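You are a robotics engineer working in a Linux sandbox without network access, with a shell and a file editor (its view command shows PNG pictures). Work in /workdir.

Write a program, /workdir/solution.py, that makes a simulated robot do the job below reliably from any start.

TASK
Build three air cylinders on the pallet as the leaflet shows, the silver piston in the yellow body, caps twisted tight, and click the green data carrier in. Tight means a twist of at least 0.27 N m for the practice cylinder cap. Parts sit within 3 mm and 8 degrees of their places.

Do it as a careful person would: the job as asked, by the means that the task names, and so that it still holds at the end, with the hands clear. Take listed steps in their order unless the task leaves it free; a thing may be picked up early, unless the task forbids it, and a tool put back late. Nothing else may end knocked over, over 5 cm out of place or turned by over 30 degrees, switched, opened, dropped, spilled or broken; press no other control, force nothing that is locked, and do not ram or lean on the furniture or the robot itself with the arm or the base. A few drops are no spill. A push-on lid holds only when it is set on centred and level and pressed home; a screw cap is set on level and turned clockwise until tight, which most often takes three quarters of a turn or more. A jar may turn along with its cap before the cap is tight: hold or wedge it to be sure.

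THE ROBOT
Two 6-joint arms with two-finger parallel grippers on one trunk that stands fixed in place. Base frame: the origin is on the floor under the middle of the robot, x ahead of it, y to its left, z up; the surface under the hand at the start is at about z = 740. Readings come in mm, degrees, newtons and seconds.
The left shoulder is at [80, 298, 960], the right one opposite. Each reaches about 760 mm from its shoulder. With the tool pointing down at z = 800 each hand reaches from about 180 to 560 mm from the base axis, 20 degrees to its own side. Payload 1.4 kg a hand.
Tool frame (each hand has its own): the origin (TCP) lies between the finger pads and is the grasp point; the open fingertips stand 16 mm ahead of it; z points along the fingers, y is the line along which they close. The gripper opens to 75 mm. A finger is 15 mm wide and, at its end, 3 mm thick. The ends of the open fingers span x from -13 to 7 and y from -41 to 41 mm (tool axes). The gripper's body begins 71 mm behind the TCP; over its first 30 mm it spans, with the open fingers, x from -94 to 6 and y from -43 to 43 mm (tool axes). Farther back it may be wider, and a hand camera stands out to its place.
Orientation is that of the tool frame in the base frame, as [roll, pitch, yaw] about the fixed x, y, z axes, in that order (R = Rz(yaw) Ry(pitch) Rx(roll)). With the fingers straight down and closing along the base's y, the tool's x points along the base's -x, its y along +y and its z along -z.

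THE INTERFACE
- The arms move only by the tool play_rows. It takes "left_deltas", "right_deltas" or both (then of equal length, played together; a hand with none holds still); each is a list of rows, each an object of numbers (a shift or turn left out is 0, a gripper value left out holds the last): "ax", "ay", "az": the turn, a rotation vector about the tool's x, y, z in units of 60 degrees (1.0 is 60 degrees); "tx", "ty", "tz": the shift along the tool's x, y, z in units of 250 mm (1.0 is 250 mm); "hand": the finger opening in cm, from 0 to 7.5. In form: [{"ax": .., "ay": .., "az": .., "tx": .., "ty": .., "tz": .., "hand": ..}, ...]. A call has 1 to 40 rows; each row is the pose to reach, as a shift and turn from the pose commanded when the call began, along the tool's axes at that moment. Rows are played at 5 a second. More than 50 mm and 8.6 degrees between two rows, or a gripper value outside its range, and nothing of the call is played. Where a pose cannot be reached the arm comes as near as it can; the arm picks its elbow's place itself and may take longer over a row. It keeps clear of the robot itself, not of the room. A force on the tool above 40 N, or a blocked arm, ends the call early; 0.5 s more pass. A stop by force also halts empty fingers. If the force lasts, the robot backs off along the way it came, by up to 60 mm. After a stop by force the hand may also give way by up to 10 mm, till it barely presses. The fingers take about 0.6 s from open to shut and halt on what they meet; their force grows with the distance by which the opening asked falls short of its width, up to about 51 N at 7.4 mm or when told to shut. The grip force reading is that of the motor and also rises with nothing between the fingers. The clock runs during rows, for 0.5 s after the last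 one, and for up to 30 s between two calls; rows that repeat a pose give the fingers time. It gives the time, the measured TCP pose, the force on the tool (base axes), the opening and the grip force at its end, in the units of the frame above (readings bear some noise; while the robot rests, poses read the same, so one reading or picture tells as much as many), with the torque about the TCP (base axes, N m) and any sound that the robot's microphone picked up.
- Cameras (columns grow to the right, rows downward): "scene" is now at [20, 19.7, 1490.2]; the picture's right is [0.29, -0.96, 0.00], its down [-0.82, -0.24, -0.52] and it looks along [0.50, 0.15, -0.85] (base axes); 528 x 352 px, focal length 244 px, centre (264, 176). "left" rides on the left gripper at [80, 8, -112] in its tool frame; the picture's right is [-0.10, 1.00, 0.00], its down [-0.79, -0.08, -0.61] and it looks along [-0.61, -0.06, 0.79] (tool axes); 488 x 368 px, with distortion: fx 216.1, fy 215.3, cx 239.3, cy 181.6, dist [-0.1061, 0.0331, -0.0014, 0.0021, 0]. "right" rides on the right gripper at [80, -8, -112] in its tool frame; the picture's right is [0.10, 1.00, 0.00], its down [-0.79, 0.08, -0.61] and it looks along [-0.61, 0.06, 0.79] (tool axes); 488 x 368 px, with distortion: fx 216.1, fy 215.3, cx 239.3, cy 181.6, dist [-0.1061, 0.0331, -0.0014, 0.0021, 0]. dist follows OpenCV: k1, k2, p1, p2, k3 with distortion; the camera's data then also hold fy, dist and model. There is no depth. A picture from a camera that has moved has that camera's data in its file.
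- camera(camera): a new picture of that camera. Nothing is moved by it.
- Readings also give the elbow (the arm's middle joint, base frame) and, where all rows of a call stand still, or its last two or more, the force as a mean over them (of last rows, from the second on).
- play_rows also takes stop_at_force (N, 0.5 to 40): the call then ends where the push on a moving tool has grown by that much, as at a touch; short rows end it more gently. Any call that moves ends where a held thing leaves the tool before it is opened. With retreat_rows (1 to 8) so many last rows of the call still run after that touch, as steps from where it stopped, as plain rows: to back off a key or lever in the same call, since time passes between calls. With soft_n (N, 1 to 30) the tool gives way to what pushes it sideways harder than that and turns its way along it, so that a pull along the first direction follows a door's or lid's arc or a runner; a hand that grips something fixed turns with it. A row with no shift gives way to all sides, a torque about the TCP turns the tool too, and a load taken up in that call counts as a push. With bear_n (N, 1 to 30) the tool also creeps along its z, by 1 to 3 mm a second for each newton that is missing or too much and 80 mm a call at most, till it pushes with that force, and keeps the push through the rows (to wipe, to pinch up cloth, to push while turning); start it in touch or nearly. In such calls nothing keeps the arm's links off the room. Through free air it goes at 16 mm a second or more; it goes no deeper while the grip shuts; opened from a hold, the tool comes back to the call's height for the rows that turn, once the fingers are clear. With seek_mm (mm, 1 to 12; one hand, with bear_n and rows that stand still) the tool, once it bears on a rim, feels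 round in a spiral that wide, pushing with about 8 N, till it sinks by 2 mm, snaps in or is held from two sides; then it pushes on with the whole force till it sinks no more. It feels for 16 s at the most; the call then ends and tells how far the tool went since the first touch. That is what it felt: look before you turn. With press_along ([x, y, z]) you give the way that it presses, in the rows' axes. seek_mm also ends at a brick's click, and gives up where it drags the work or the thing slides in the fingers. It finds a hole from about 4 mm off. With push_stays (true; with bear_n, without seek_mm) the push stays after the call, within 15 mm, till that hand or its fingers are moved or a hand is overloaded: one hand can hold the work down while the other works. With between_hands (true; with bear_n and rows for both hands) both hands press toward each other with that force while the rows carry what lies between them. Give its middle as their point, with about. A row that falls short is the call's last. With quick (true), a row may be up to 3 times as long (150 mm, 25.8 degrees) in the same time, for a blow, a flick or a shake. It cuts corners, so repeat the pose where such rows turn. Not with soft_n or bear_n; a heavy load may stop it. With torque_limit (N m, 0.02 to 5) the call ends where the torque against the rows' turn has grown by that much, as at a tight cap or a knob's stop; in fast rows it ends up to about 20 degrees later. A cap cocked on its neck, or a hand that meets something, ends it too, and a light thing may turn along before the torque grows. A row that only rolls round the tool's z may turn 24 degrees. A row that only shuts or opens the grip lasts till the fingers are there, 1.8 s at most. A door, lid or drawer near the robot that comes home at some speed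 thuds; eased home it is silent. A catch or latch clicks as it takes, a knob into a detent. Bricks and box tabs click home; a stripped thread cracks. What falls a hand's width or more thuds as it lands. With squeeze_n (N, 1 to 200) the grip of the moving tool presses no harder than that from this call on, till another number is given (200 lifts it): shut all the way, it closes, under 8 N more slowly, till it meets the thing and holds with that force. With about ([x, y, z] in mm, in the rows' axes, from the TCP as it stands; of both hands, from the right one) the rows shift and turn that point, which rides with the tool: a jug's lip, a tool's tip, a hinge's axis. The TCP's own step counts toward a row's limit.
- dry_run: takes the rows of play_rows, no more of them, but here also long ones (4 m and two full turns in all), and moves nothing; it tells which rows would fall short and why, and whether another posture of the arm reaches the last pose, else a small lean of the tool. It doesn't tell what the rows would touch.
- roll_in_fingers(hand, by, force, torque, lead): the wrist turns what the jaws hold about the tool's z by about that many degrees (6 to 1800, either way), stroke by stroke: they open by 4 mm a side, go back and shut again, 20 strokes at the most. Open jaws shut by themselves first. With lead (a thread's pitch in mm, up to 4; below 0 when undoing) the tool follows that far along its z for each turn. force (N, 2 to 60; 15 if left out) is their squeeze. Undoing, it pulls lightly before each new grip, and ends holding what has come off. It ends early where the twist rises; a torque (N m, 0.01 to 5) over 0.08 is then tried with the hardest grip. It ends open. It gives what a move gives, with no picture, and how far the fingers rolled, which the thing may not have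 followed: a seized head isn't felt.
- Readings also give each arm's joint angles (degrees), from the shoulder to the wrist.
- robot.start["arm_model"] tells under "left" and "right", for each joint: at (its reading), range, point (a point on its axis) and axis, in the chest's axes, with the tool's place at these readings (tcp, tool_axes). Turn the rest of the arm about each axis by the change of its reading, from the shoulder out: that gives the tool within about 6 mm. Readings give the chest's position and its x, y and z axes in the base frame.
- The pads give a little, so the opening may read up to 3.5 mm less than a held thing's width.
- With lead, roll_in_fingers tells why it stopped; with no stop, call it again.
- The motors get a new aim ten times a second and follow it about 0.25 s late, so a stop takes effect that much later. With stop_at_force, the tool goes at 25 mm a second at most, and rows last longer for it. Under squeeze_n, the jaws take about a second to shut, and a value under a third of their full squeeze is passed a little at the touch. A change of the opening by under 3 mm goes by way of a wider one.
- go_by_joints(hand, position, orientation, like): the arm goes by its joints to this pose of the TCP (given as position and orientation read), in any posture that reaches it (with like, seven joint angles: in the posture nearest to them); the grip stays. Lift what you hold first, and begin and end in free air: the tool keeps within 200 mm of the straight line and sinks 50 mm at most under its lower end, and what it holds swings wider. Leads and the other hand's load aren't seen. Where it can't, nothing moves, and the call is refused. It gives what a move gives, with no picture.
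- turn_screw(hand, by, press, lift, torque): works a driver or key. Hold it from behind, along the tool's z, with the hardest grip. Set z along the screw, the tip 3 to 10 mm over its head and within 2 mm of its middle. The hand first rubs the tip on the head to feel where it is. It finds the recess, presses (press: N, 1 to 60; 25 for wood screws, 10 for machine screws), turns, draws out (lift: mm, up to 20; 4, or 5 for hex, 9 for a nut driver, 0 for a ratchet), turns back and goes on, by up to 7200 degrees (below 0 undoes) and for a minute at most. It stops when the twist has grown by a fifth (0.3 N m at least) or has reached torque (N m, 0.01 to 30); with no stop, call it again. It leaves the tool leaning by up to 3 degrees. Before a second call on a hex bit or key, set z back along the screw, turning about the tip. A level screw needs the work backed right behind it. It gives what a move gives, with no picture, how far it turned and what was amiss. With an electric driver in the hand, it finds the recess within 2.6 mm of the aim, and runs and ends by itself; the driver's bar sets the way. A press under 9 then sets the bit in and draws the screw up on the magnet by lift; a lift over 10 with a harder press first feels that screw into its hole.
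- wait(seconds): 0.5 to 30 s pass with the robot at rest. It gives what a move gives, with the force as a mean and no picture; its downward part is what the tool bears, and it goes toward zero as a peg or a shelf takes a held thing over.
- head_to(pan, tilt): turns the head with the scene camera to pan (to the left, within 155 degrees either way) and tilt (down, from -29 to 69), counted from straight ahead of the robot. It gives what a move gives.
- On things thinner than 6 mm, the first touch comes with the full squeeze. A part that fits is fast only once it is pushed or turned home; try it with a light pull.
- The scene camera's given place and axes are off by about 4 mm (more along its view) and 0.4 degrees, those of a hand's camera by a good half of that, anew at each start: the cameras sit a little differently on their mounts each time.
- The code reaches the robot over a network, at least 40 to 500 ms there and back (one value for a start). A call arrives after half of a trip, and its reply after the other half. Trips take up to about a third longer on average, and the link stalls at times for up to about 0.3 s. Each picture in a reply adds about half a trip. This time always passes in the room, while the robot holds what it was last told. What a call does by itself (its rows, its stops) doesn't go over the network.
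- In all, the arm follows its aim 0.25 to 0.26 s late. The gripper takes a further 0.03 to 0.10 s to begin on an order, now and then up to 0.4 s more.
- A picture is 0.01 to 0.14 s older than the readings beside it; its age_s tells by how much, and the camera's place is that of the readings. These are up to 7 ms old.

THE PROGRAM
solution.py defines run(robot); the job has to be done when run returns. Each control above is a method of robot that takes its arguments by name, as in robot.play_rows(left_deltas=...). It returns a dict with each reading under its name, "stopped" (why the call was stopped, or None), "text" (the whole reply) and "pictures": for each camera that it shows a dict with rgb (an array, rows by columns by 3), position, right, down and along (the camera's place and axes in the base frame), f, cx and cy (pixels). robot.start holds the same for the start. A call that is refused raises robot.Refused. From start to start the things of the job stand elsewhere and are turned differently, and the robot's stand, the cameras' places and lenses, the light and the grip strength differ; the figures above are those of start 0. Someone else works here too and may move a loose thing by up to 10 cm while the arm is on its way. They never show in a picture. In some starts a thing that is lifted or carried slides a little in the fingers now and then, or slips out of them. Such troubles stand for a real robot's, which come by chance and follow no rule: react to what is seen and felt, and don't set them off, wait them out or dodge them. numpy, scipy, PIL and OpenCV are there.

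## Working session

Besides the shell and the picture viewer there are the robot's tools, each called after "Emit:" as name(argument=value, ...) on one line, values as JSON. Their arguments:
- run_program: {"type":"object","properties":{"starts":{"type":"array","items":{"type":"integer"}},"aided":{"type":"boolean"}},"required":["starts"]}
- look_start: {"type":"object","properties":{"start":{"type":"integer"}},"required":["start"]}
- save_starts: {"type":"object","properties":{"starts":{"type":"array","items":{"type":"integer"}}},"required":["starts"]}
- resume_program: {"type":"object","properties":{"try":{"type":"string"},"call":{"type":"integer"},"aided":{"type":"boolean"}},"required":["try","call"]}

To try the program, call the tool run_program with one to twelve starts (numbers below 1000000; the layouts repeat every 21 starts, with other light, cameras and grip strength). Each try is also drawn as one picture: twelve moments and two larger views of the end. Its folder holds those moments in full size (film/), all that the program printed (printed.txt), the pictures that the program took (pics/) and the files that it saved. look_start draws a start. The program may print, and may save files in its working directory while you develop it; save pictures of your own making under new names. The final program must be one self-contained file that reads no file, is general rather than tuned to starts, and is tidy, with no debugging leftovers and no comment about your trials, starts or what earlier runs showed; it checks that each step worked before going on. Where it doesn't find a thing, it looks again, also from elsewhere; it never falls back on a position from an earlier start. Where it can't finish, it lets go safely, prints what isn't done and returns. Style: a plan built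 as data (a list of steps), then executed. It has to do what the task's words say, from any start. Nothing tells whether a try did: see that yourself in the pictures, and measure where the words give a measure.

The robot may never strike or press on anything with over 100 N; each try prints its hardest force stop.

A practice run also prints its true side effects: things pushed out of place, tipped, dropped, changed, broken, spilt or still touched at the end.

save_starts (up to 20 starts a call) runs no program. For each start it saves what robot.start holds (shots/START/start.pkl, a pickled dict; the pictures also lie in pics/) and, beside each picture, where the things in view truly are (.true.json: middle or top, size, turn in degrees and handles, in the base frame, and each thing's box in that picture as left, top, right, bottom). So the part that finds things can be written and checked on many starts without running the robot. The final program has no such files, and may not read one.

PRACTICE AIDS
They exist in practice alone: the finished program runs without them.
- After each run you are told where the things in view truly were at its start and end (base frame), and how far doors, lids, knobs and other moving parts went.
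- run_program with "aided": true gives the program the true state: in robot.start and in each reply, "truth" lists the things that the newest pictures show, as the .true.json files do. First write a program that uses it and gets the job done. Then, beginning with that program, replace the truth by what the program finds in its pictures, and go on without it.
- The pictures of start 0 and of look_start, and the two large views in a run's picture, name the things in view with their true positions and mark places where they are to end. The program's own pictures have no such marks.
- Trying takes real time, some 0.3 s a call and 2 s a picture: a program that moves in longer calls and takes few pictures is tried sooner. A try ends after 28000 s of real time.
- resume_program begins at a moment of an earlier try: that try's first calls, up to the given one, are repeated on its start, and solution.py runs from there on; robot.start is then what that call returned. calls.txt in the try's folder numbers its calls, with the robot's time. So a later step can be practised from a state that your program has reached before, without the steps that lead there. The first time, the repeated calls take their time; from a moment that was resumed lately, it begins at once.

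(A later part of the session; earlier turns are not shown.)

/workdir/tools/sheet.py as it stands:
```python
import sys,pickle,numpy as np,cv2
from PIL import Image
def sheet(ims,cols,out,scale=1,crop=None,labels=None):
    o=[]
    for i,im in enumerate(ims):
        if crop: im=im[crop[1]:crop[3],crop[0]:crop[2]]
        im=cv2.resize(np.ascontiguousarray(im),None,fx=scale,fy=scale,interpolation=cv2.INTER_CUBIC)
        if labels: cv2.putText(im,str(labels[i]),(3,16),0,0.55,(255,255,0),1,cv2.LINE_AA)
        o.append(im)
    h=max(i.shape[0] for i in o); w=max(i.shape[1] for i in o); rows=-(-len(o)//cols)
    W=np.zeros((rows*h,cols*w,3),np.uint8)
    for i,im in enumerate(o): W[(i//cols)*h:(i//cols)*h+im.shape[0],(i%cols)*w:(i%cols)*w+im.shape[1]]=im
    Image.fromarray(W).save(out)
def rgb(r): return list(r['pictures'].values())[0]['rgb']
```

```bash
cd /workdir && cat src/c_view.py src/d_things.py
```

```text
# ---------------------------------------------------------------- pictures

GREY = np.ones(3) / 3
EITHER = np.zeros(3)
FIT_DOUBT = np.r_[0.25, 0.25, 0.5, [0.2 * DEG] * 3]
# A finger as x, thickness and z in the tool's axes.
FINGER = np.array([(6, 0, 17), (-6, 0, 17), (6, 3, 17), (-6, 3, 17), (9, 4, -5), (-20, 4, -5), (11, 15, -40),
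                   (-45, 15, -40), (12, 0, -66), (-62, 0, -62), (12, 22, -64), (-62, 22, -62)], float)


def camera_pose(picture):
    return np.array(picture["position"], float), rot(turn_of(np.array([picture[k] for k in ("right", "down", "along")]).T))


def sample(image, pixels):
    """The image's values at pixel places of any shape."""
    flat = pixels.reshape(-1, 2).astype(np.float32)
    flat = np.pad(flat, ((0, -len(flat) % 512), (0, 0))).reshape(-1, 512, 2)
    values = cv2.remap(image, flat, None, cv2.INTER_LINEAR, borderMode=cv2.BORDER_REPLICATE)
    return values.reshape((-1,) + image.shape[2:])[:pixels.size // 2].reshape(pixels.shape[:-1] + image.shape[2:])


class View:
    """A picture with its camera, which is the scene's or rides on an arm."""

    def __init__(self, picture, belief, arm=None):
        self.rgb, self.belief, self.arm = np.asarray(picture["rgb"]), belief, arm
        self.given = camera_pose(picture)
        self.focal = np.array([picture["f"], picture.get("fy", picture["f"])])
        self.centre, self.dist = np.array([picture["cx"], picture["cy"]]), np.array(picture.get("dist", np.zeros(5)))
        self.hidden = np.ones(self.rgb.shape[:2], np.float32)
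        self.hidden[3:-3, 3:-3] = 0
        if arm:
            self.hide_gripper()
        image = cv2.GaussianBlur(self.rgb.astype(np.float32), (0, 0), 0.7)
        self.image = image / np.float32(self.table_colour(image))
        self.slopes = {}

    def table_colour(self, image):
        """The commonest pale grey of the picture, which stands for white."""
        pixels = image[self.hidden == 0][::7]
        pixels = pixels[(pixels.min(1) > 0.7 * pixels.max(1)) & (pixels.mean(1) > 45)]
        return np.median(pixels, axis=0) if len(pixels) > 50 else np.full(3, 128.0)

    def hide_gripper(self):
        mask = np.zeros(self.hidden.shape, np.uint8)
        eye, sight, _ = self.pose(self.arm)
        for side in (1, -1):
            pixels = self.pixels((FINGER * [1, side, 1] + [0, side * self.arm.width / 2, 0] - eye) @ sight)
            cv2.fillConvexPoly(mask, cv2.convexHull(np.int32(pixels.round())), 1)
        cv2.fillConvexPoly(mask, np.int32([(88, 240), (402, 240), (350, 368), (135, 368)]), 1)
        self.hidden = np.maximum(self.hidden, cv2.dilate(mask, np.ones((7, 7), np.uint8)))

    def pose(self, holder=None):
        """The camera's place, axes and their slopes: in the base frame, or in that of its own tool."""
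        if self.arm is None:
            error = self.belief["scene"]
            return self.given[0] + error[:3], rot(error[3:]) @ self.given[1], self.belief.slopes({"scene": np.eye(6)})
        error, slopes = self.belief[self.arm.name, "mount"], self.belief.slopes({(self.arm.name, "mount"): np.eye(6)})
        eye, sight = self.arm.mount[0] + error[:3], rot(error[3:]) @ self.arm.mount[1]
        if holder is self.arm:
            return eye, sight, slopes
        place, axes, tool_slopes = self.arm.true_pose(with_slopes=True)
        return place + axes @ eye, axes @ sight, carried(tool_slopes, axes @ eye) + turned(axes, slopes)

    def pixels(self, points):
        """Where points given in the camera's axes fall in the picture."""
        depth = np.maximum(points[..., 2], 1)
        x, y = np.clip(points[..., 0] / depth, -2, 2), np.clip(points[..., 1] / depth, -2, 2)
        k1, k2, p1, p2, k3 = self.dist
        r2 = x * x + y * y
        scale = 1 + r2 * (k1 + r2 * (k2 + r2 * k3))
        return self.centre + self.focal * np.stack([x * scale + 2 * p1 * x * y + p2 * (r2 + 2 * x * x),
                                                    y * scale + p1 * (r2 + 2 * y * y) + 2 * p2 * x * y], -1)

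    def project(self, points):
        eye, sight, _ = self.pose()
        return self.pixels((np.asarray(points, float) - eye) @ sight)

    def relative(self, thing):
        """A thing's place and axes in the camera's axes, and their slopes."""
        own = thing.holder is not None and thing.holder is self.arm
        eye, sight, camera_slopes = self.pose(thing.holder if own else None)
        place, axes, slopes = thing.local_pose() if own else thing.pose(with_slopes=True)
        return (place - eye) @ sight, sight.T @ axes, turned(sight.T, slopes - carried(camera_slopes, place - eye))

    def gradient(self, blur):
        if blur not in self.slopes:
            image = cv2.GaussianBlur(self.image, (0, 0), blur)
            self.slopes[blur] = [cv2.Sobel(image, -1, *order) * (blur + 0.7) / 8 for order in ((1, 0), (0, 1))]
        return self.slopes[blur]


@dataclass
class Edges:
    """Points on a thing's edges, in its own axes. The picture's value along colour rises toward side."""
    points: np.ndarray
    tangents: np.ndarray
    sides: np.ndarray
    colours: np.ndarray

    @staticmethod
    def join(parts):
        return Edges(*(np.vstack([getattr(part, key) for part in parts]) for key in Edges.__annotations__))

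    def __getitem__(self, which):
        return Edges(*(getattr(self, key)[which] for key in Edges.__annotations__))

    def in_picture(self, view, place, axes):
        """The points' pixels, and the edges' directions and normals there."""
        pixels, ahead, aside = (view.pixels((self.points + 0.3 * way) @ axes.T + place)
                                for way in (0, self.tangents, self.sides))
        along = unit(ahead - pixels)
        normals = along[:, ::-1] * [-1, 1]
        return pixels, along, normals * np.where(((aside - pixels) * normals).sum(1) < 0, -1, 1)[:, None]


def ring(centre, radius, count, outward, colour):
    angles = np.arange(count) * 2 * np.pi / count
    out = np.c_[np.cos(angles), np.sin(angles), 0 * angles]
    return Edges(centre + radius * out, np.cross(UP, out), outward * out, np.tile(colour, (count, 1)))


def stroke(a, b, count, side, colour):
    a, b = np.array(a, float), np.array(b, float)
    return Edges(a + (b - a) * ((np.arange(count) + 0.5) / count)[:, None],
                 *(np.tile(v, (count, 1)) for v in (unit(b - a), unit(side), colour)))


def strength(change, colours):
    """How strongly a change of colour speaks for an edge of the expected kind."""
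    return np.where(colours.any(-1), (change * colours).sum(-1), norm(change) / np.sqrt(3))


def find_edges(view, edges, place, axes, reach):
    """For each point the nearest clear edge across it: its pixel, the normal and a weight."""
    pixels, along, normals = edges.in_picture(view, place, axes)
    steps = np.arange(-reach - 1, reach + 1.01, 0.5)
    grid = (pixels[:, None, None] + steps[:, None, None] * normals[:, None, None]
            + np.array([-1, 0, 1])[:, None] * along[:, None, None])
    values = sample(view.image, grid).mean(2)
    rise, steps = strength(values[:, 2:] - values[:, :-2], edges.colours[:, None]), steps[2:-2]
    before, here, after = rise[:, :-2], rise[:, 1:-1], rise[:, 2:]
    merit = (here >= before) * (here > after) * np.sqrt(np.maximum(here, 0)) * np.exp(-0.8 * (steps / reach) ** 2)
    best = np.arange(len(pixels)), merit.argmax(1)
    offset = steps[best[1]] + 0.25 * (before - after)[best] / np.minimum((before - 2 * here + after)[best], -1e-6)
    found = pixels + normals * np.where(merit[best] > 0, offset, 0)[:, None]
    return found, normals, np.clip((here[best] - 0.005) / 0.025, 0, 1) * (merit[best] > 0)


def scatter(view, edges, place, axes, spread, count):
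    """A few promising twists of a thing, picked from many that its spread allows."""
    edges = edges[::max(1, len(edges.points) // 90)]
    pixels, along, normals = edges.in_picture(view, place, axes)
    values, vectors = np.linalg.eigh(spread)
    root = vectors * np.sqrt(np.maximum(values, 0))
    effect = pixel_slopes(view, edges.points @ axes.T, place).reshape(-1, 6) @ root / np.sqrt(len(pixels))
    sizes = np.linalg.svd(effect, compute_uv=False)
    if sizes[0] < 1.0:
        return [np.zeros(6)]
    number = int(np.clip(30 * np.prod(np.maximum(sizes * 1.6, 1)), 200, 12000))
    draws = np.random.default_rng(0).normal(size=(number, 6)) * 1.3
    twists = draws @ root.T
    spots = view.pixels(np.einsum("kij,nj->kni", rot(twists[:, 3:]), edges.points @ axes.T) + place + twists[:, None, :3])
    dx, dy = (sample(image, spots) for image in view.gradient(1.0 if number < 3000 else 1.8))
    across = strength(dx * normals[:, :1] + dy * normals[:, 1:], edges.colours)
    lengthwise = norm(dx * along[:, :1] + dy * along[:, 1:]) / np.sqrt(3)
    merit = ((across - lengthwise) / (abs(across) + lengthwise + 0.02) * (1 - sample(view.hidden, spots))).mean(1)
    merit -= 0.002 * (draws ** 2).sum(1)
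    picks = []
    for _ in range(count):
        best = merit.argmax()
        picks.append(twists[best])
        merit[norm(spots - spots[best]).mean(1) < 3] = -9
    return picks


def pixel_slopes(view, arms, place):
    """How the pixels of points (arms from place, in the camera's axes) move with a twist about place."""
    base = view.pixels(arms + place)
    by_shift = np.stack([view.pixels(arms + place + 0.01 * step) - base for step in np.eye(3)], -1) / 0.01
    return np.concatenate([by_shift, np.cross(arms[:, None], by_shift)], -1)


@dataclass
class Match:
    """A thing fitted to a picture: the twist from where it was believed, and how good the fit is."""
    twist: np.ndarray
    information: np.ndarray
    pull: np.ndarray
    quality: float
    count: int
    surprise: float


def refine(view, edges, place, axes, spread, twist, reaches=(4, 3, 2, 2)):
    """Fits the edges to the picture, starting from a twist and held by the spread."""
    prior = np.linalg.inv(spread + np.diag([1e-4] * 3 + [1e-9] * 3))
    for reach in reaches:
        now = place + twist[:3], rot(twist[3:]) @ axes
        found, normals, weights = find_edges(view, edges, *now, reach)
        seen = sample(view.hidden, found) < 0.1
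        arms = edges.points @ now[1].T
        slopes = np.einsum("ni,nij->nj", normals, pixel_slopes(view, arms, now[0]))
        target = ((found - view.pixels(arms + now[0])) * normals).sum(1) + slopes @ twist
        for _ in range(4):
            miss = target - slopes @ twist
            trust = seen * weights / (1 + (miss / (0.3 * reach)) ** 2) / (0.5 + seen.sum() / 200)
            information, pull = slopes.T @ (slopes * trust[:, None]), slopes.T @ (trust * target)
            twist = np.linalg.solve(information + prior, pull)
    agreement = weights * np.exp(-0.5 * ((target - slopes @ twist) / 0.8) ** 2)
    return Match(twist, information, pull, agreement[seen].sum() / (seen.sum() + 3), seen.sum(), twist @ prior @ twist)


# ---------------------------------------------------------------- the things

@dataclass
class Plate:
    """A flat carrier with round pockets (x, y, radius); its origin lies on the table."""
    half: tuple
    top: float
    pockets: list
    lip: float
    colour: np.ndarray = field(default_factory=lambda: EITHER)
    base: tuple = None
    label: tuple = None

    def edges(self, eye):
        parts = [ring(np.array([x, y, self.lip]), r, int(10 + 1.1 * r), 1, GREY) for x, y, r in self.pockets]
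        for out in np.array([(1.0, 0, 0), (-1, 0, 0), (0, 1, 0), (0, -1, 0)]):
            def side(half, height, toward, colour):
                middle, run = out * (*half, 0) + height * UP, np.cross(UP, out) * (half[0] - 11, half[1] - 11, 0)
                return stroke(middle - run, middle + run, int(norm(run) / 4), toward, colour)
            facing = eye @ out > abs(out[:2]) @ self.half + 15
            parts.append(side(self.half, self.top, -out, GREY if facing else self.colour))
            if facing and self.base:
                parts += [side(self.base, 3, -UP, GREY)]
        if self.label:
            x0, x1, y0, y1 = self.label
            corners = np.array([(x0, y0, self.top), (x1, y0, self.top), (x1, y1, self.top), (x0, y1, self.top)])
            for a, b in zip(corners, np.roll(corners, -1, 0)):
                gap = 1.5 * unit(b - a)
                parts.append(stroke(a + gap, b - gap, int(norm(b - a) / 4) + 1, np.cross(UP, b - a), GREY))
        return Edges.join(parts)

    def contains(self, points, margin=0.0):
        return ((abs(points[..., :2]) < np.add(self.half, margin)).all(-1)
                & (points[..., 2] < self.top + margin) & (points[..., 2] > -margin))

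    @property
    def radius(self):
        return norm(np.array(self.half))


@dataclass
class Round:
    """A part about its z axis. It fills tubes (inner radius, outer radius, foot, top); it shows the outline of
    drums (radius, foot, top) in its colour, and marks (radius, height, outward, colour)."""
    tubes: list
    drums: list
    marks: list
    colour: np.ndarray = field(default_factory=lambda: EITHER)

    def edges(self, eye):
        parts = [ring(z * UP, r, int(12 + 1.3 * r), outward, colour) for r, z, outward, colour in self.marks]
        toward = unit(eye * [1, 1, 0])
        for r, foot, top in self.drums:
            for z, sign in ((top, -1), (foot, 1))[:1 if foot is None else 2]:
                rim = ring(z * UP, r, int(14 + 1.5 * r), -1, self.colour)
                parts.append(rim[(eye[2] - z) * sign * ((rim.points - eye) * rim.sides).sum(1) > 0])
            foot = top / 2 if foot is None else foot
            near = r / max(norm(eye[:2]), r + 1)
            if top - foot > 6 and norm(eye[:2]) > 0.3 * abs(eye[2] - top) + r:
                for sign in (1, -1):
                    out = toward * near + sign * np.cross(UP, toward) * np.sqrt(1 - near ** 2)
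                    parts.append(stroke(r * out + (foot + 1) * UP, r * out + (top - 1) * UP, int((top - foot) / 3), -out, self.colour))
        edges = Edges.join(parts)
        rays = edges.points[:, None] + unit(eye - edges.points)[:, None] * np.arange(2.0, 60, 1.5)[:, None]
        return edges[~self.contains(rays, -0.6).any(1)]

    def contains(self, points, margin=0.0):
        r, z = norm(points[..., :2]), points[..., 2]
        return np.any([(r > (inner - margin if inner else -1)) & (r < outer + margin) & (z > foot - margin) & (z < top + margin)
                       for inner, outer, foot, top in self.tubes], axis=0)

    @property
    def radius(self):
        return max(tube[1] for tube in self.tubes)

    @property
    def top(self):
        return max(tube[3] for tube in self.tubes)


class Fingers:
    """The outline of a hand's fingers, which shows how its camera sits."""

    def __init__(self, arm):
        self.holder, self.shape = arm, self

    def local_pose(self):
        return np.zeros(3), np.eye(3), np.zeros((6, len(self.holder.belief.mean)))

    def edges(self, eye):
        lines = [((-7.4, 0, 13), (-41.1, 0, -37), 14, (-1, 0, 0.6)), ((7, 2.7, 12), (8, 3.7, 2), 4, (0, 1, 0)),
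                 ((9, 4.2, -10), (10, 13.05, -36), 10, (0, 1, 0)), ((10, 16, -42), (11, 20.7, -58), 8, (0, 1, 0)),
                 ((4.5, 0.5, 17.6), (4.5, 2.5, 17.6), 2, (0.3, 0, 1))]
        gap = np.array([0, self.holder.width / 2, 0])
        return Edges.join([stroke((a + gap) * flip, (b + gap) * flip, count, side * flip, GREY)
                           for a, b, count, side in lines for flip in np.array([(1, 1, 1), (1, -1, 1)])])


class Thing:
    """A thing and its believed pose: in the base frame, or in that of the tool that holds it."""

    def __init__(self, belief, name, shape):
        self.belief, self.name, self.shape = belief, name, shape
        self.holder, self.axes, self.known = None, np.eye(3), False
        belief.put(self, np.zeros(6), np.zeros(6))

    def put(self, place, axes, sigma):
        self.axes, self.known = axes, True
        self.belief.put(self, np.r_[place, 0, 0, 0], sigma)

    def local_pose(self):
        values = self.belief[self]
        return values[:3].copy(), rot(values[3:]) @ self.axes, self.belief.slopes({self: np.eye(6)})

    def pose(self, with_slopes=False):
        if self.holder is None and not with_slopes:
            values = self.belief[self]
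            return values[:3].copy(), rot(values[3:]) @ self.axes
        place, axes, slopes = self.local_pose()
        if self.holder:
            origin, frame, tool_slopes = self.holder.true_pose(with_slopes=True)
            slopes = turned(frame, slopes) + carried(tool_slopes, frame @ place)
            place, axes = origin + frame @ place, frame @ axes
        return (place, axes, slopes) if with_slopes else (place, axes)

    def hand_to(self, holder):
        """From now on the thing rides with this arm's tool, or stays in the room if that is None."""
        place, axes, slopes = self.pose(with_slopes=True)
        if holder:
            origin, frame, tool_slopes = holder.true_pose(with_slopes=True)
            slopes = turned(frame.T, slopes - carried(tool_slopes, place - origin))
            place, axes = (place - origin) @ frame, frame.T @ axes
        self.holder, self.axes = holder, axes
        self.belief.derive(self, np.r_[place, 0, 0, 0], slopes)

    def contains(self, points, margin=0.0):
        place, axes = self.pose()
        return self.shape.contains((points - place) @ axes, margin)


def body(colour, bore):
    return Round([(20, 24, 0, 30), (bore, 14.3, 0, 27), (0, 24, 0, 4)], [(23.8, 1.3, 30.2)],
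                 [(20.3, 30.2, 1, GREY), (14.3, 27, -1, GREY), (bore, 27, 1, GREY)], colour)


def piston(colour, radius, foot, marks):
    return Round([(0, radius, 0, 4), (0, 4.5, 4, 27)], [(radius, foot, 4), (4.4, None, 26)], marks, colour)


RED, YELLOW, BLUE, GREEN = np.array([(1, -0.5, -0.5), (0.5, 0.5, -1), (-0.7, -0.2, 0.9), (-0.6, 1, -0.4)])
PALLET = Plate((106.6, 55.8), 27.4, [(x, 14.3, 25.45) for x in (-75, 0, 75)] + [(0, -38.3, 6.5)], 26.3,
               base=(109.8, 59.6), label=(27.35, 74.15, -47.3, -33.4))
SHELL_BOARD = Plate((110, 79.9), 14.3, [(x, -42, 25.55) for x in (-76, 0, 76)], 13.7)
PISTON_BOARD = Plate((100.1, 80.1), 13.9, [(x, y, r) for x in (-76, 0, 76) for y, r in ((-50, 12.6), (0, 11.3))]
                     + [(0, 50, 6.7)], 13.5, GREY)
SHAPES = {
    "pallet": PALLET, "shell board": SHELL_BOARD, "piston board": PISTON_BOARD,
    "red body": body(RED, 12), "yellow body": body(YELLOW, 11), "white body": body(EITHER, 12),
    "black piston": piston(-GREY, 11, 0, []), "silver piston": piston(EITHER, 10, 3, [(2.35, 27.5, 1, GREY)]),
    "spring": Round([(0, 10, 0, 20)], [(9.8, 0, 19.7)], []),
    "cap": Round([(5.5, 24, 8, 12), (15, 19.5, 0, 8)], [(23.5, 8.5, 12.2)], [(5.5, 12.3, 1, EITHER)], BLUE),
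    "carrier": Round([(0, 9.5, 5.5, 20), (0, 6, 0, 5.5)], [(9.5, 5.4, 19.2)], [(6.3, 20, -1, GREY), (4.4, 20, 1, GREY)], GREEN),
}


def visible_edges(view, thing, place, axes, others):
    """The thing's edges that nothing hides from the camera."""
    edges = thing.shape.edges(-place @ axes)
    if isinstance(thing, Fingers):
        return edges
    eye, sight, _ = view.pose()
    points = (edges.points @ axes.T + place) @ sight.T + eye
    rays = points[:, None] + unit(eye - points)[:, None] * np.r_[3:30:3.0, 30:130:6.0][:, None]
    clear = np.ones(len(points), bool)
    for other in others:
        if other is not thing and other.known:
            clear &= ~other.contains(rays, 0.0 if isinstance(other.shape, Plate) else 1.5).any(1)
    return edges[clear]


def match(view, thing, others=()):
    """The best fit of a thing to the picture near where it is believed; None if too little shows."""
    place, axes, slopes = view.relative(thing)
    if place[2] < 20:
        return None
    spread = view.belief.spread(slopes)
    edges = visible_edges(view, thing, place, axes, others)
    if len(edges.points) < 12:
        return None
    fits = [refine(view, edges, place, axes, spread, twist) for twist in scatter(view, edges, place, axes, spread, 4)]
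    best = max(fits, key=lambda fit: fit.quality * np.sqrt(fit.count) * (1 - 0.003 * fit.surprise))
    edges = visible_edges(view, thing, place + best.twist[:3], rot(best.twist[3:]) @ axes, others)
    if len(edges.points) < 12:
        return None
    best = refine(view, edges, place, axes, spread, best.twist, (2.5, 2))
    return best if best.count >= 12 else None


def adopt(view, thing, fit):
    """Takes a fit into the belief."""
    belief, (place, axes, slopes) = view.belief, view.relative(thing)
    before, soften = belief.mean.copy(), np.linalg.inv(np.eye(6) + fit.information * FIT_DOUBT ** 2)
    information, pull = soften @ fit.information, soften @ fit.pull
    for _ in range(3 if norm(fit.twist[3:]) > DEG else 1):
        now, turn, slopes = view.relative(thing)
        linear = np.r_[now - place, turn_of(turn @ axes.T)] - slopes @ (belief.mean - before)
        blend = belief.cov @ slopes.T @ np.linalg.inv(np.eye(6) + information @ belief.spread(slopes))
        belief.mean = before + blend @ (pull - information @ linear)
    belief.cov -= blend @ information @ slopes @ belief.cov
    belief.cov = (belief.cov + belief.cov.T) / 2
```

```bash
cd /workdir && cat dev/aid.py dev/e14.py dev/log.py tools/build.py
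```

```text
NM={'practice pallet':'pallet','cylinder shell board':'shell board','piston and spring board':'piston board','practice cylinder cap':'cap','data carrier':'carrier','practice spring':'spring'}
def short(n): return NM.get(n,n.replace('practice ','').replace('cylinder ',''))
def said(r): return [l for l in r['text'].split('\n') if l and not any(l.startswith(p) for p in('time','left','right','chest','head'))]
class W:
    def __init__(s,robot):
        s.robot=robot; s.B=B=Belief(); s.arms={h:Arm(robot,B,h) for h in('left','right')}; B.put('scene',np.zeros(6),np.r_[4,4,4,[.4*DEG]*3])
        for h,a in s.arms.items():
            v=View(robot.start['pictures'][h],B,a); v.hidden*=0; F=Fingers(a); f=match(v,F); adopt(v,F,f)
            a.jump(a.solve(np.array([230,a.side*480,960.]),tool_axes(a.side*40*DEG,0))[0])
        robot.head_to(pan=8,tilt=60); r=robot.camera(camera='scene'); s.things=[]; s.truth=r['truth']
        for t in r['truth']:
            n=short(t['name'])
            if n in SHAPES:
                th=Thing(B,n,SHAPES[n]); th.t=t; c=np.array(t['centre'])
                if t['tilt']: ax=rot(UP*t['yaw']*DEG)@rot([np.pi/2,0,0]); c=c-ax[:,2]*10
                else: ax=rot(UP*t['yaw']*DEG); c[2]=t['foot_top_z'][0]
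                th.put(c,ax,[.4,.4,.05,0,0,.4*DEG*isinstance(th.shape,Plate)]); s.things.append(th)
    def get(s,n,k=0): return [t for t in s.things if t.name==n][k]
    def look(s,a,parts=(),tag=None):
        r=s.robot.camera(camera=a.name); v=View(r['pictures'][a.name],s.B,a); o=''; s.truth=r['truth']
        for th in s.things:
            if th.holder is None and hasattr(th,'t'):
                c=[t for t in s.truth if short(t['name'])==th.name]
                if len(c)==1 and th.name in('pallet','red body','white body','yellow body','carrier','silver piston') and norm((c[0]['centre']-th.pose()[0])[:2])>15:
                    print('MOVED',th.name); t=c[0]; th.put(np.r_[t['centre'][:2],t['foot_top_z'][0]],rot(UP*t['yaw']*DEG),[.4,.4,.05,0,0,.4*DEG*isinstance(th.shape,Plate)])
        for th in [t for t in s.things if isinstance(t.shape,Plate)]+list(parts):
            if norm(v.relative(th)[0])>380: continue
            f=match(v,th,s.things)
            if f and f.count>(70 if isinstance(th.shape,Plate) else 12):
                o+=' %s q%.2f n%d s%.0f %s'%(th.name[:6],f.quality,f.count,f.surprise,f.twist[:3].round(1))
                if f.quality>.4 and f.surprise<25: adopt(v,th,f)
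        if tag: print('look',tag,o)
        return v
    def tilt_for(s,a,p,yawoff=0,bend=55):
        for t in range(0,55,3):
            q,ok=a.joints_for(p,tool_axes(a.heading(p)+yawoff,t*DEG))
            if ok and q[2]>bend*DEG: return t*DEG
    def travel(s,a,p,ax,opening=None,z=880):
        o,f=a.true_pose(a.q); path=[]
        if o[2]<z-20: a.go(np.r_[o[:2]-unit(o[:2]-a.points[0,:2])*10,z],f)
        a.follow([a.joints_for(np.r_[p[:2]-unit(p[:2]-a.points[0,:2])*25,z],ax)[0]],opening); a.go(p,ax)
    def true(s,th):
        p=th.pose()[0]+th.pose()[1][:,2]*th.shape.top/2
        c=[t for t in s.truth if short(t['name'])==th.name]
        return min(c,key=lambda t:norm(t['centre']-p)) if c else None
    def tr(s,th):
        p=th.pose()[0]+th.pose()[1][:,2]*th.shape.top/2; t=s.true(th)
        return 'unseen' if t is None else '%s est-true %s tilt %s est %.1f z %s yaw %s'%(th.name,(p-t['centre']).round(1),t['tilt'],lean_of(th.pose()[1][:,2])/DEG,t['foot_top_z'],t['yaw'])
    def pick(s,a,th,tipz,tilt,opening,squeeze=30,yawoff=0,lift=True,near=False):
        c=th.pose()[0]; ax=tool_axes(a.heading(c)+yawoff,tilt); tip=np.array([0,0,17.])
        at=lambda up:th.pose()[0]+UP*(tipz+up)+ax[:,2]*[1,1,0]*4; pose=lambda up:(at(up)-ax@tip,ax)
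        if not near: s.travel(a,*pose(th.shape.top-tipz+30),opening=75); s.look(a,[th])
        a.go(*pose(th.shape.top-tipz+9),opening=opening); s.look(a,[th])
        m=a.trim(tip,at(0),th.shape.top-tipz+7,1.2,3); a.sink(tip,m[1]); s.look(a,[th],'at'); m=a.trim(tip,at(0),0,.7,.6); print('trim',np.array(m),a.tries,'roll %.1f'%(a.true_pose()[1][2,1]/DEG))
        r=a.grip(0,squeeze); th.hand_to(a); print('grip',a.width,r[a.name+'_gripper_force'],th.local_pose()[0])
        p,A,sl=th.local_pose(); mid=p+A[:,2]*(tipz+4)
        s.B.loosen(th,[.5,2,.3,2*DEG,1*DEG,0]); H=np.vstack([carried(sl,mid-p)[1],np.cross(A[:,2],[0,1,0])@sl[3:]])
        s.B.learn(H,np.array([-mid[1],-A[1,2]]),np.diag([.2,.5*DEG])**2)
        if lift: o,f=a.true_pose(a.q); a.go(o+UP*40,f,step=10); s.look(a,[th],'held'); print(s.tr(th),th.local_pose()[0])
    def over(s,a,th,target,yaw):
        p,A,_=th.local_pose(); f=tool_axes(yaw,0); f=turn_between(f@A[:,2],UP)@f
        return target-f@p,f
    def state(s,a,tag,th,base): print(tag,'foot',(th.pose()[0]-base).round(1),'F',a.force,'w',a.width,a.reply['stopped'],said(a.reply))
    def above(s,a,th,base,rim,extra=(),yawoff=0,off=np.zeros(3)):
        yaw=a.heading(base())+yawoff
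        s.travel(a,*s.over(a,th,base()+UP*(rim+30),yaw)); s.look(a,[th]+list(extra))
        a.go(*s.over(a,th,base()+UP*(rim+8),yaw),step=10); s.look(a,[th]+list(extra),'over')
        for k in range(2):
            m=a.trim(th.local_pose()[0],base()+UP*(rim-.5)+off,4.5); s.look(a,[th]+list(extra)); print('trim',np.array(m),a.tries,end=' ')
    def put(s,a,th,base,rim,depth,rel,extra=(),off=np.zeros(3)):
        s.above(a,th,base,rim,extra,off=off); foot=th.local_pose()[0]
        a.sink(foot,th.pose()[0][2]-base()[2]-rim+depth,load=np.zeros(6)); s.state(a,'down',th,base())
        a.follow([a.q]); a.grip(rel); th.hand_to(None); th.put(base(),np.eye(3),[1,1,1,0,0,0]); o,f=a.true_pose(a.q); a.go(o+UP*35,f,step=10); a.grip(75); s.look(a,[th],'after'); print(s.tr(th))
def run(robot):
    w=W(robot); a=w.arms['left']; pal=w.get('pallet')
    def seat(x,y,z): p,A=pal.pose(); return p+A@[x,y,z]
    x=min((-75,75),key=lambda x:norm(seat(x,14,0)[:2]-(60,300)))
    wb=w.get('white body'); base=lambda:seat(x,14.3,22)
    t=max(w.tilt_for(a,base()+UP*50,45*DEG,45),w.tilt_for(a,wb.pose()[0]+UP*50)); print('tilt',t/DEG,base())
    t=0; w.travel(a,wb.pose()[0]+UP*80,tool_axes(0,0)); w.look(a,[wb]); w.look(a,[wb])
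    base=lambda:wb.pose()[0]
    cap=min([x for x in w.things if x.name=='cap'],key=lambda x:x.pose()[0][1])
    t2=max(t,w.tilt_for(a,cap.pose()[0]+UP*50)); w.pick(a,cap,5,t2,62,squeeze=30)
    w.put(a,cap,lambda:base()+UP*23,7,4,62,[wb]); th=cap; del cap.t
    tip=np.array([0,0,15.])
    def twist(bys,press,side,pics=True):
        f=a.true_pose(a.q)[1]; pt=th.local_pose()[0]+th.local_pose()[1][:,2]*10 if th.holder else tip
        def here(): o,g=a.true_pose(a.q); return o+g@pt
        c=here(); out=unit((c-a.points[0])*[1,1,0]); load=np.r_[out*side-UP*press,0,0,0]
        lj=lambda q:carried(a.jacobian(q)[2],a.chain(q)[1]@pt).T@load/STIFFNESS
        q=a.q
        if press: a.play([q+a.pulling(0)+lj(q)*k for k in(.3,.6,.85,.85)]); print('press',press,side,a.force,a.reply['stopped'])
        ang=0
        for by in bys:
            path=[]
            if press: c[2]=here()[2]
            g=rot(-UP*ang*DEG)@f; q=a.joints_for(c-g@pt,g,q)[0]
            for j in (1,2,3):
                g=rot(-UP*(ang+by*j/3)*DEG)@f; q0=q; q,ok=a.joints_for(c-g@pt,g,q)
                way=np.sign(q-q0)*(abs(q-q0)>.01*DEG); lead=a.pulling(way)+lj(q); lead[1]=min(lead[1],9.3*DEG); path.append(q+lead)
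            ang+=by; r=a.play(path+path[-1:]); o=''
            if pics:
                w.truth=robot.camera(camera='left')['truth']; T={t['name'][-4:]:t for t in w.truth if norm(np.array(t['centre'])[:2]-c[:2])<19}
                o='body %d rel %d at %s tilt %d'%(T['body']['yaw'],(T[' cap']['yaw']-T['body']['yaw'])%360,T['body']['centre'][:2],T['body']['tilt'])
            print(ang,''.join('-0+'[int(v)+1] for v in way),'F %.0f %.0f %.0f'%(a.force@out,a.force@np.cross(UP,out),a.force[2]),'Mz',r['left_moment'][2],'lead',((a.aim-a.q)/DEG).round(1),o,said(r)[-1:])
            if r['stopped']: a.jump(a.q); break
    w.pick(a,cap,8.5,t,62,squeeze=200,yawoff=30*DEG,lift=False,near=True); twist([35,31],20,0)
    a.follow([a.q]*2); w.look(a,[]); p,A=cap.pose(); wb.put(p-A[:,2]*23,A,[.3]*3+[0]*3); wb.hand_to(a); del wb.t
    o,f=a.true_pose(a.q); a.go(o+UP*120,f,step=15); w.look(a,[cap]); b=w.arms['right']
    P=np.array([400,40,960.]); FL=tool_axes(-90*DEG,90*DEG); FR=tool_axes(90*DEG,90*DEG)
    q,ok=a.joints_for(P,FL); print(ok,q/DEG); a.follow([q]); w.look(a,[cap],'left')
    p,A=cap.local_pose()[:2]; wb.put(p-A[:,2]*23,A,[.5]*3+[.01]*3)
    tipb=np.array([0,0,17.])
    def goal(d): p,A=wb.pose(); return p+A[:,2]*d-FR@tipb
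    q,ok=b.joints_for(goal(-60),FR); print(ok,q/DEG); b.follow([q]); w.things=[wb,cap]
    for d in (-35,-15): w.look(b,[wb],'right'); b.go(goal(d),FR,step=10)
    w.look(b,[wb],'right'); b.go(goal(-8),FR,step=5); w.look(b,[wb],'right'); b.go(goal(15),FR,step=5); b.grip(0,200); print('w',b.width,a.width)
    ax=wb.pose()[1][:,2]; c=wb.pose()[0]; home={h:h.true_pose(h.q) for h in(a,b)}; cur={a:0,b:0}
    def turn(angs,n=3):
        rows={}
        for h,ang in zip((a,b),angs):
            o,f=home[h]; o0,f0=h.chain(h.aim)[:2]; rows[h.name+'_deltas']=R_=[]; q=h.q
            for g in list(np.linspace(cur[h],ang,n+1)[1:])+[ang]:
                R=rot(-ax*g*DEG); q=h.joints_for(c+R@(o-c),R@f,q)[0]; pl,fx=h.chain(q+h.pulling(0))[:2]
                R_.append(dict(zip(('tx','ty','tz','ax','ay','az'),np.r_[f0.T@(pl-o0)/250,turn_of(f0.T@fx)/60/DEG].tolist())))
            h.aim=q+h.pulling(0); cur[h]=ang
        r=robot.play_rows(**rows); a.take(r); b.take(r)
        m=np.mean([[np.array(x[h+'_moment'])@ax for h in('left','right')] for x in [r]+[robot.wait(seconds=.5) for k in range(3)]],0)
        got=[-turn_of(h.true_pose(h.q)[1]@home[h][1].T)@ax/DEG for h in(a,b)]
        print(angs,'got %.1f %.1f rel %.1f'%(*got,got[0]-got[1]),'M',m.round(3),'lead6',[round((h.aim-h.q)[5]/DEG,1) for h in(a,b)],said(r)[-1:])
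    for d in (0,20,30,40,52):
        for angs in ((d/2,-d/2),(d/2+10,-d/2+10),(d/2,-d/2),(d/2-10,-d/2-10)): turn(angs)
    for d in (60,70): turn((d/2-10,-d/2-10))
import pickle, time, traceback
np.set_printoptions(precision=2,suppress=True,linewidth=200)
class Logged:
    def __init__(s,robot):
        s.r=robot; s.start=robot.start; s.Refused=robot.Refused; s.log=[('start',{},robot.start)]
    def __getattr__(s,name):
        def call(**kw):
            try: r=getattr(s.r,name)(**kw)
            except s.Refused as e:
                s.log.append((name,kw,('refused',str(e)))); raise
            s.log.append((name,kw,r)); return r
        return call
_run=run
def run(robot):
    L=Logged(robot); t=time.process_time()
    try: _run(L)
    except Exception: print(traceback.format_exc())
    finally:
        pickle.dump(L.log,open('log.pkl','wb')); print('calls',len(L.log),'cpu',round(time.process_time()-t))
import sys,glob
src=''.join(open(f).read() for f in sorted(glob.glob('/workdir/src/*.py')))
for extra in sys.argv[1:]:
    src+='\n'+open('/workdir/dev/'+extra+'.py').read()
open('/workdir/solution.py','w').write(src)
compile(src,'solution.py','exec')
```

```bash
cd /workdir && python tools/build.py aid e14 log && cat tools/rep.py tools/ps.py tools/lay.py | head -120
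```

```text
import sys,pickle,glob,time
sys.path.insert(0,'/workdir/tools')
for f in sorted(glob.glob('/workdir/src/[a-d]_*.py')): exec(compile(open(f).read(),f,'exec'))
from sheet import *
np.set_printoptions(precision=2,suppress=True,linewidth=200)
NM={'practice pallet':'pallet','cylinder shell board':'shell board','piston and spring board':'piston board','practice cylinder cap':'cap','data carrier':'carrier','practice spring':'spring'}
def short(n): return NM.get(n,n.replace('practice ','').replace('cylinder ',''))
class Fake:
    def __init__(s,st): s.start=st
def overlay(view,things,others=(),k=3):
    im=cv2.resize(view.rgb,None,fx=k,fy=k,interpolation=cv2.INTER_CUBIC)
    for t in things:
        p,a,_=view.relative(t)
        if p[2]<20: continue
        e=visible_edges(view,t,p,a,others)
        if len(e.points)==0: continue
        for u in e.in_picture(view,p,a)[0]:
            if isinstance(t,Fingers) or sample(view.hidden,u[None])[0]<.1: cv2.circle(im,tuple(int(v) for v in (u+.5)*k),1,(255,0,255),-1)
    return im
def replay(path,verbose=False):
    L=pickle.load(open(path,'rb')); B=Belief(); rb=Fake(L[0][1]); arms={h:Arm(rb,B,h) for h in('left','right')}; B.put('scene',np.zeros(6),np.r_[4,4,4,[.4*DEG]*3])
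    for h,a in arms.items():
        v=View(rb.start['pictures'][h],B,a); v.hidden*=0; F=Fingers(a); f=match(v,F); adopt(v,F,f)
        if verbose: print(h,'fingers',round(f.quality,2),B[h,'mount'][:3])
    T={}
    for e in [('pic',0,0,rb.start['truth'])]+L:
        if e[0]=='pic' and len(e)>3:
            for t in e[3]: T.setdefault((t['name'],tuple(t['centre'])),t)
    things=[]
    for t in T.values():
        n=short(t['name'])
        if n in SHAPES and not(isinstance(SHAPES[n],Plate) and any(x.name==n for x in things)):
            th=Thing(B,n,SHAPES[n]); th.t=t; c=np.array(t['centre'])
            if t['tilt']: ax=rot(UP*t['yaw']*DEG)@rot([np.pi/2,0,0]); c=c-ax[:,2]*10
            else: ax=rot(UP*t['yaw']*DEG); c[2]=t['foot_top_z'][0]
            th.put(c,ax,[.3,.3,.05,0,0,.3*DEG*isinstance(th.shape,Plate)]); things.append(th)
    for e in L:
        if e[0]=='j': a=arms[e[1]]; a.aim=e[2]; a.take(e[3])
        if e[0]=='pic':
            a=arms.get(e[1])
            if a: a.take_camera(e[2])
            v=View(e[2],B,a); o=''
            for th in things:
                if isinstance(th.shape,Plate):
                    p=v.relative(th)[0]
                    if a and norm(p)>380: continue
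                    f=match(v,th,things)
                    if f and f.count>50:
                        o+=' %s q%.2f n%d s%.0f %s'%(th.name[:6],f.quality,f.count,f.surprise,f.twist[:3])
                        if f.quality>.5 and f.surprise<40: adopt(v,th,f)
            if verbose: print(e[1],e[4][:12] if len(e)>4 else '',o)
            yield v,things,e
if __name__=='__main__':
    t=time.time()
    for v,th,e in replay(sys.argv[1],True): pass
    print(time.time()-t)
import sys; sys.path.insert(0,'/workdir/tools')
from sheet import *
L=pickle.load(open(sys.argv[1]+'/log.pkl','rb'))
P=[r['pictures'][k['camera']]['rgb'][::-1,::-1] for n,k,r in L if n=='camera' and k['camera']!='scene']
a,b=(int(v) for v in sys.argv[2].split(':')); m=int(sys.argv[3]) if len(sys.argv)>3 else 80
idx=list(range(len(P)))[a:b]
sheet([P[i] for i in idx],8,'/workdir/tmp/a.png',scale=120/m,crop=(250-m,215-m,250+m,210+m),labels=idx)
import json,sys,glob,pickle
for s in range(0,21):
    try: d=pickle.load(open(f'shots/{s}/start.pkl','rb'))
    except: continue
    th={}
    for c in ['scene','left','right']:
        for t in json.load(open(f'shots/{s}/pics/000_{c}.true.json'))['things']:
            th[(t['name'],tuple(t['centre']))]=t
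    print('==',s,d['left_position'],d['right_position'],d['chest position'],d['head pan, tilt'],len(th))
    for k in sorted(th):
        t=th[k]; print('    ',t['name'],t['centre'],t['size'],t['yaw'],t['tilt'],t['foot_top_z'])
```

Emit:
run_program(starts=[0,21], aided=true)

```text
start 0: the program ran to its end; ended at 245 s after 160 calls; force stops 0; side effects: practice body white is still touched; practice cap white is still touched; picture: runs/023_start0/film.png
truly, at the start (base frame, mm): practice pallet middle [490.0, 135.0, 754.0], turned -90.0 degrees; red practice cylinder body middle [558.0, 531.0, 755.0], turned -24.0 degrees; black practice piston middle [477.0, -264.0, 754.0], turned -2.0 degrees; practice spring middle [374.0, 209.0, 750.0], turned -38.0 degrees; yellow practice cylinder body middle [393.0, 520.0, 755.0], turned -164.0 degrees; silver practice piston middle [608.0, 6.0, 754.0], turned -43.0 degrees; practice spring middle [584.0, 194.0, 750.0], turned 44.0 degrees; white practice cylinder body middle [389.0, 378.0, 755.0], turned 120.0 degrees; black practice piston middle [402.0, -17.0, 754.0], turned 133.0 degrees; practice spring middle [361.0, -37.0, 750.0], turned 171.0 degrees; practice cylinder cap middle [552.0, 461.0, 768.0], turned -90.0 degrees; practice cylinder cap middle [552.0, 385.0, 768.0], turned -90.0 degrees; practice cylinder cap middle [552.0, 309.0, 768.0], turned -90.0 degrees; data carrier middle [361.0, 157.0, 750.0], turned 161.0 degrees; cylinder shell board middle [510.0, 385.0, 753.0], turned -90.0 degrees; piston and spring board middle [519.0, -116.0, 747.0], turned -88.0 degrees
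truly, at the end (base frame, mm): practice pallet middle [490.0, 135.0, 754.0], turned -90.0 degrees; red practice cylinder body middle [558.0, 531.0, 755.0], turned -24.0 degrees; yellow practice cylinder body middle [393.0, 520.0, 755.0], turned -164.0 degrees; practice spring middle [584.0, 194.0, 750.0], turned 44.0 degrees; white practice cylinder body middle [396.0, 11.0, 963.0], turned 13.0 degrees; black practice piston middle [402.0, -17.0, 754.0], turned 133.0 degrees; practice cylinder cap middle [552.0, 461.0, 768.0], turned -90.0 degrees; practice cylinder cap middle [552.0, 385.0, 768.0], turned -90.0 degrees; practice cylinder cap middle [395.0, 25.0, 963.0], turned -177.0 degrees; data carrier middle [361.0, 157.0, 750.0], turned 161.0 degrees; piston and spring board middle [519.0, -116.0, 747.0], turned -88.0 degrees; air cylinder leaflet middle [760.0, 204.0, 873.0], turned -86.0 degrees; cylinder shell board middle [510.0, 385.0, 753.0], turned -90.0 degrees
[ 16.54  21.11 134.9  -67.47  17.29   0.07]
look left  cap q0.76 n54 s1 [-0.1 -0.  -0.4]
True [  8.35  23.61 134.83 -68.82   8.35  -0.01]
look right  white  q0.79 n49 s1 [ 4.1  0.5 -2.9]
look right  white  q0.77 n49 s5 [2.2 0.2 1.8]
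look right  white  q0.74 n67 s2 [-0.8  0.7  0.8]
look right  white  q0.75 n49 s2 [ 0.1 -0.3  1. ]
w 46.8 46.2
(0.0, 0.0) got 0.0 0.1 rel -0.1 M [-0.05 -0.09] lead6 [np.float64(0.0), np.float64(-0.1)] []
(10.0, 10.0) got 8.6 8.8 rel -0.2 M [0.17 0.1 ] lead6 [np.float64(-0.9), np.float64(-1.1)] []
(0.0, 0.0) got 0.4 0.7 rel -0.3 M [-0.12 -0.01] lead6 [np.float64(0.9), np.float64(0.9)] []
(-10.0, -10.0) got -8.2 -7.9 rel -0.3 M [-0.16 -0.12] lead6 [np.float64(1.2), np.float64(1.1)] []
(10.0, -10.0) got 7.2 -8.6 rel 15.8 M [ 0.47 -0.28] lead6 [np.float64(-3.4), np.float64(0.9)] []
(20.0, 0.0) got 18.5 0.8 rel 17.6 M [ 0.3  -0.17] lead6 [np.float64(-1.8), np.float64(0.5)] []
(10.0, -10.0) got 10.1 -7.6 rel 17.8 M [ 0.02 -0.35] lead6 [np.float64(-0.1), np.float64(2.5)] []
(0.0, -20.0) got 0.7 -17.1 rel 17.8 M [-0.02 -0.3 ] lead6 [np.float64(0.2), np.float64(2.6)] []
(15.0, -15.0) got 12.7 -13.8 rel 26.6 M [ 0.3  -0.15] lead6 [np.float64(-2.8), np.float64(0.6)] []
(25.0, -5.0) got 22.7 -4.7 rel 27.4 M [ 0.29 -0.07] lead6 [np.float64(-1.9), np.float64(0.1)] []
(15.0, -15.0) got 14.8 -12.7 rel 27.4 M [ 0.07 -0.33] lead6 [np.float64(-0.2), np.float64(2.8)] []
(5.0, -25.0) got 5.1 -22.4 rel 27.5 M [-0.01 -0.24] lead6 [np.float64(-0.2), np.float64(2.6)] []
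(20.0, -20.0) got 14.4 -16.9 rel 31.3 M [ 0.89 -0.5 ] lead6 [np.float64(-5.2), np.float64(2.6)] []
(30.0, -10.0) got 24.6 -7.3 rel 31.8 M [ 0.7 -0.4] lead6 [np.float64(-4.2), np.float64(2.3)] []
(20.0, -20.0) got 17.3 -15.1 rel 32.4 M [ 0.44 -0.6 ] lead6 [np.float64(-2.1), np.float64(4.9)] []
(10.0, -30.0) got 8.2 -24.7 rel 32.9 M [ 0.31 -0.58] lead6 [np.float64(-1.4), np.float64(4.9)] []
(26.0, -26.0) got 18.8 -20.9 rel 39.7 M [ 1.07 -0.63] lead6 [np.float64(-6.1), np.float64(4.1)] []
(36.0, -16.0) got 28.8 -11.4 rel 40.2 M [ 0.96 -0.53] lead6 [np.float64(-5.1), np.float64(3.2)] []
(26.0, -26.0) got 21.7 -18.9 rel 40.6 M [ 0.71 -0.88] lead6 [np.float64(-3.3), np.float64(6.1)] []
(16.0, -36.0) got 12.8 -28.2 rel 41.0 M [ 0.57 -0.92] lead6 [np.float64(-2.4), np.float64(6.4)] []
(20.0, -40.0) got 12.2 -30.5 rel 42.7 M [ 1.11 -1.01] lead6 [np.float64(-6.6), np.float64(7.7)] []
(25.0, -45.0) got 18.9 -38.8 rel 57.7 M [ 0.11 -0.1 ] lead6 [np.float64(-4.4), np.float64(3.7)] []
calls 161 cpu 7

start 21: the program ran to its end; ended at 241 s after 169 calls; force stops 0; side effects: practice body white is still touched; practice cap white is still touched; picture: runs/023_start21/film.png
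truly, at the start (base frame, mm): practice pallet middle [490.0, 135.0, 754.0], turned -90.0 degrees; red practice cylinder body middle [558.0, 531.0, 755.0], turned -24.0 degrees; black practice piston middle [477.0, -264.0, 754.0], turned -2.0 degrees; practice spring middle [374.0, 209.0, 750.0], turned -38.0 degrees; yellow practice cylinder body middle [393.0, 520.0, 755.0], turned -164.0 degrees; silver practice piston middle [608.0, 6.0, 754.0], turned -43.0 degrees; practice spring middle [584.0, 194.0, 750.0], turned 44.0 degrees; white practice cylinder body middle [389.0, 378.0, 755.0], turned 120.0 degrees; black practice piston middle [402.0, -17.0, 754.0], turned 133.0 degrees; practice spring middle [361.0, -37.0, 750.0], turned 171.0 degrees; practice cylinder cap middle [552.0, 461.0, 768.0], turned -90.0 degrees; practice cylinder cap middle [552.0, 385.0, 768.0], turned -90.0 degrees; practice cylinder cap middle [552.0, 309.0, 768.0], turned -90.0 degrees; data carrier middle [361.0, 157.0, 750.0], turned 161.0 degrees; cylinder shell board middle [510.0, 385.0, 753.0], turned -90.0 degrees; piston and spring board middle [519.0, -116.0, 747.0], turned -88.0 degrees
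truly, at the end (base frame, mm): practice pallet middle [490.0, 135.0, 754.0], turned -90.0 degrees; red practice cylinder body middle [558.0, 531.0, 755.0], turned -24.0 degrees; yellow practice cylinder body middle [393.0, 520.0, 755.0], turned -164.0 degrees; practice spring middle [584.0, 194.0, 750.0], turned 44.0 degrees; white practice cylinder body middle [400.0, 7.0, 952.0], turned -1.0 degrees; black practice piston middle [402.0, -17.0, 754.0], turned 133.0 degrees; practice cylinder cap middle [552.0, 461.0, 768.0], turned -90.0 degrees; practice cylinder cap middle [552.0, 385.0, 768.0], turned -90.0 degrees; practice cylinder cap middle [401.0, 21.0, 952.0], turned -180.0 degrees; data carrier middle [361.0, 157.0, 750.0], turned 161.0 degrees; piston and spring board middle [519.0, -116.0, 747.0], turned -88.0 degrees; air cylinder leaflet middle [760.0, 204.0, 873.0], turned -86.0 degrees; cylinder shell board middle [510.0, 385.0, 753.0], turned -90.0 degrees
 16.72  21.07 134.76 -67.98  17.52  -0.6 ]
look left  cap q0.73 n55 s0 [-0.  -0.1  0. ]
True [  7.82  23.08 134.42 -67.89   7.81  -0.  ]
look right  white  q0.83 n49 s0 [ 2.7  2.5 -1.9]
look right  white  q0.82 n49 s5 [0.3 1.6 0.6]
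look right  white  q0.76 n67 s3 [ 0.7 -0.2  2. ]
look right  white  q0.78 n67 s3 [ 0.5 -0.4  1.1]
w 46.8 46.3
(0.0, 0.0) got 0.2 0.1 rel 0.1 M [-0.07  0.01] lead6 [np.float64(0.0), np.float64(-0.0)] []
(10.0, 10.0) got 8.4 8.5 rel -0.2 M [0.04 0.16] lead6 [np.float64(-1.3), np.float64(-0.9)] []
(0.0, 0.0) got 0.4 0.7 rel -0.2 M [-0.1  -0.12] lead6 [np.float64(1.1), np.float64(1.3)] []
(-10.0, -10.0) got -8.4 -8.2 rel -0.2 M [-0.13 -0.16] lead6 [np.float64(0.8), np.float64(1.1)] []
(10.0, -10.0) got 8.2 -8.7 rel 16.8 M [ 0.3  -0.27] lead6 [np.float64(-2.8), np.float64(1.1)] []
(20.0, 0.0) got 18.3 -0.5 rel 18.8 M [0.25 0.02] lead6 [np.float64(-2.4), np.float64(-0.7)] []
(10.0, -10.0) got 10.9 -8.0 rel 18.9 M [-0.01 -0.28] lead6 [np.float64(0.3), np.float64(2.3)] []
(0.0, -20.0) got 1.0 -17.8 rel 18.8 M [-0.02 -0.22] lead6 [np.float64(0.9), np.float64(1.9)] []
(15.0, -15.0) got 12.5 -13.1 rel 25.6 M [ 0.46 -0.28] lead6 [np.float64(-3.1), np.float64(1.4)] []
(25.0, -5.0) got 21.7 -5.2 rel 26.8 M [ 0.45 -0.05] lead6 [np.float64(-2.9), np.float64(-0.2)] []
(15.0, -15.0) got 14.2 -12.6 rel 26.8 M [ 0.18 -0.4 ] lead6 [np.float64(-0.5), np.float64(2.9)] []
(5.0, -25.0) got 5.4 -21.5 rel 27.0 M [ 0.03 -0.39] lead6 [np.float64(-0.0), np.float64(3.1)] []
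(20.0, -20.0) got 13.9 -15.5 rel 29.4 M [ 1.06 -0.64] lead6 [np.float64(-6.6), np.float64(3.6)] []
(30.0, -10.0) got 23.9 -6.0 rel 29.9 M [ 0.88 -0.61] lead6 [np.float64(-5.4), np.float64(3.2)] []
(20.0, -20.0) got 16.8 -13.4 rel 30.2 M [ 0.59 -0.86] lead6 [np.float64(-2.6), np.float64(6.1)] []
(10.0, -30.0) got 7.0 -23.5 rel 30.5 M [ 0.53 -0.73] lead6 [np.float64(-2.7), np.float64(5.5)] []
(26.0, -26.0) got 20.4 -21.2 rel 41.6 M [ 0.75 -0.57] lead6 [np.float64(-4.4), np.float64(3.5)] []
(36.0, -16.0) got 29.2 -13.0 rel 42.2 M [ 0.82 -0.38] lead6 [np.float64(-4.9), np.float64(1.5)] []
(26.0, -26.0) got 23.1 -19.3 rel 42.4 M [ 0.51 -0.76] lead6 [np.float64(-1.5), np.float64(5.6)] []
(16.0, -36.0) got 12.9 -29.8 rel 42.7 M [ 0.41 -0.61] lead6 [np.float64(-2.3), np.float64(4.8)] []
(20.0, -40.0) got 13.3 -32.4 rel 45.6 M [ 0.98 -0.8 ] lead6 [np.float64(-5.4), np.float64(5.7)] []
(25.0, -45.0) got 21.1 -40.2 rel 61.3 M [ 0.46 -0.39] lead6 [np.float64(-2.2), np.float64(2.8)] []
calls 170 cpu 7
```

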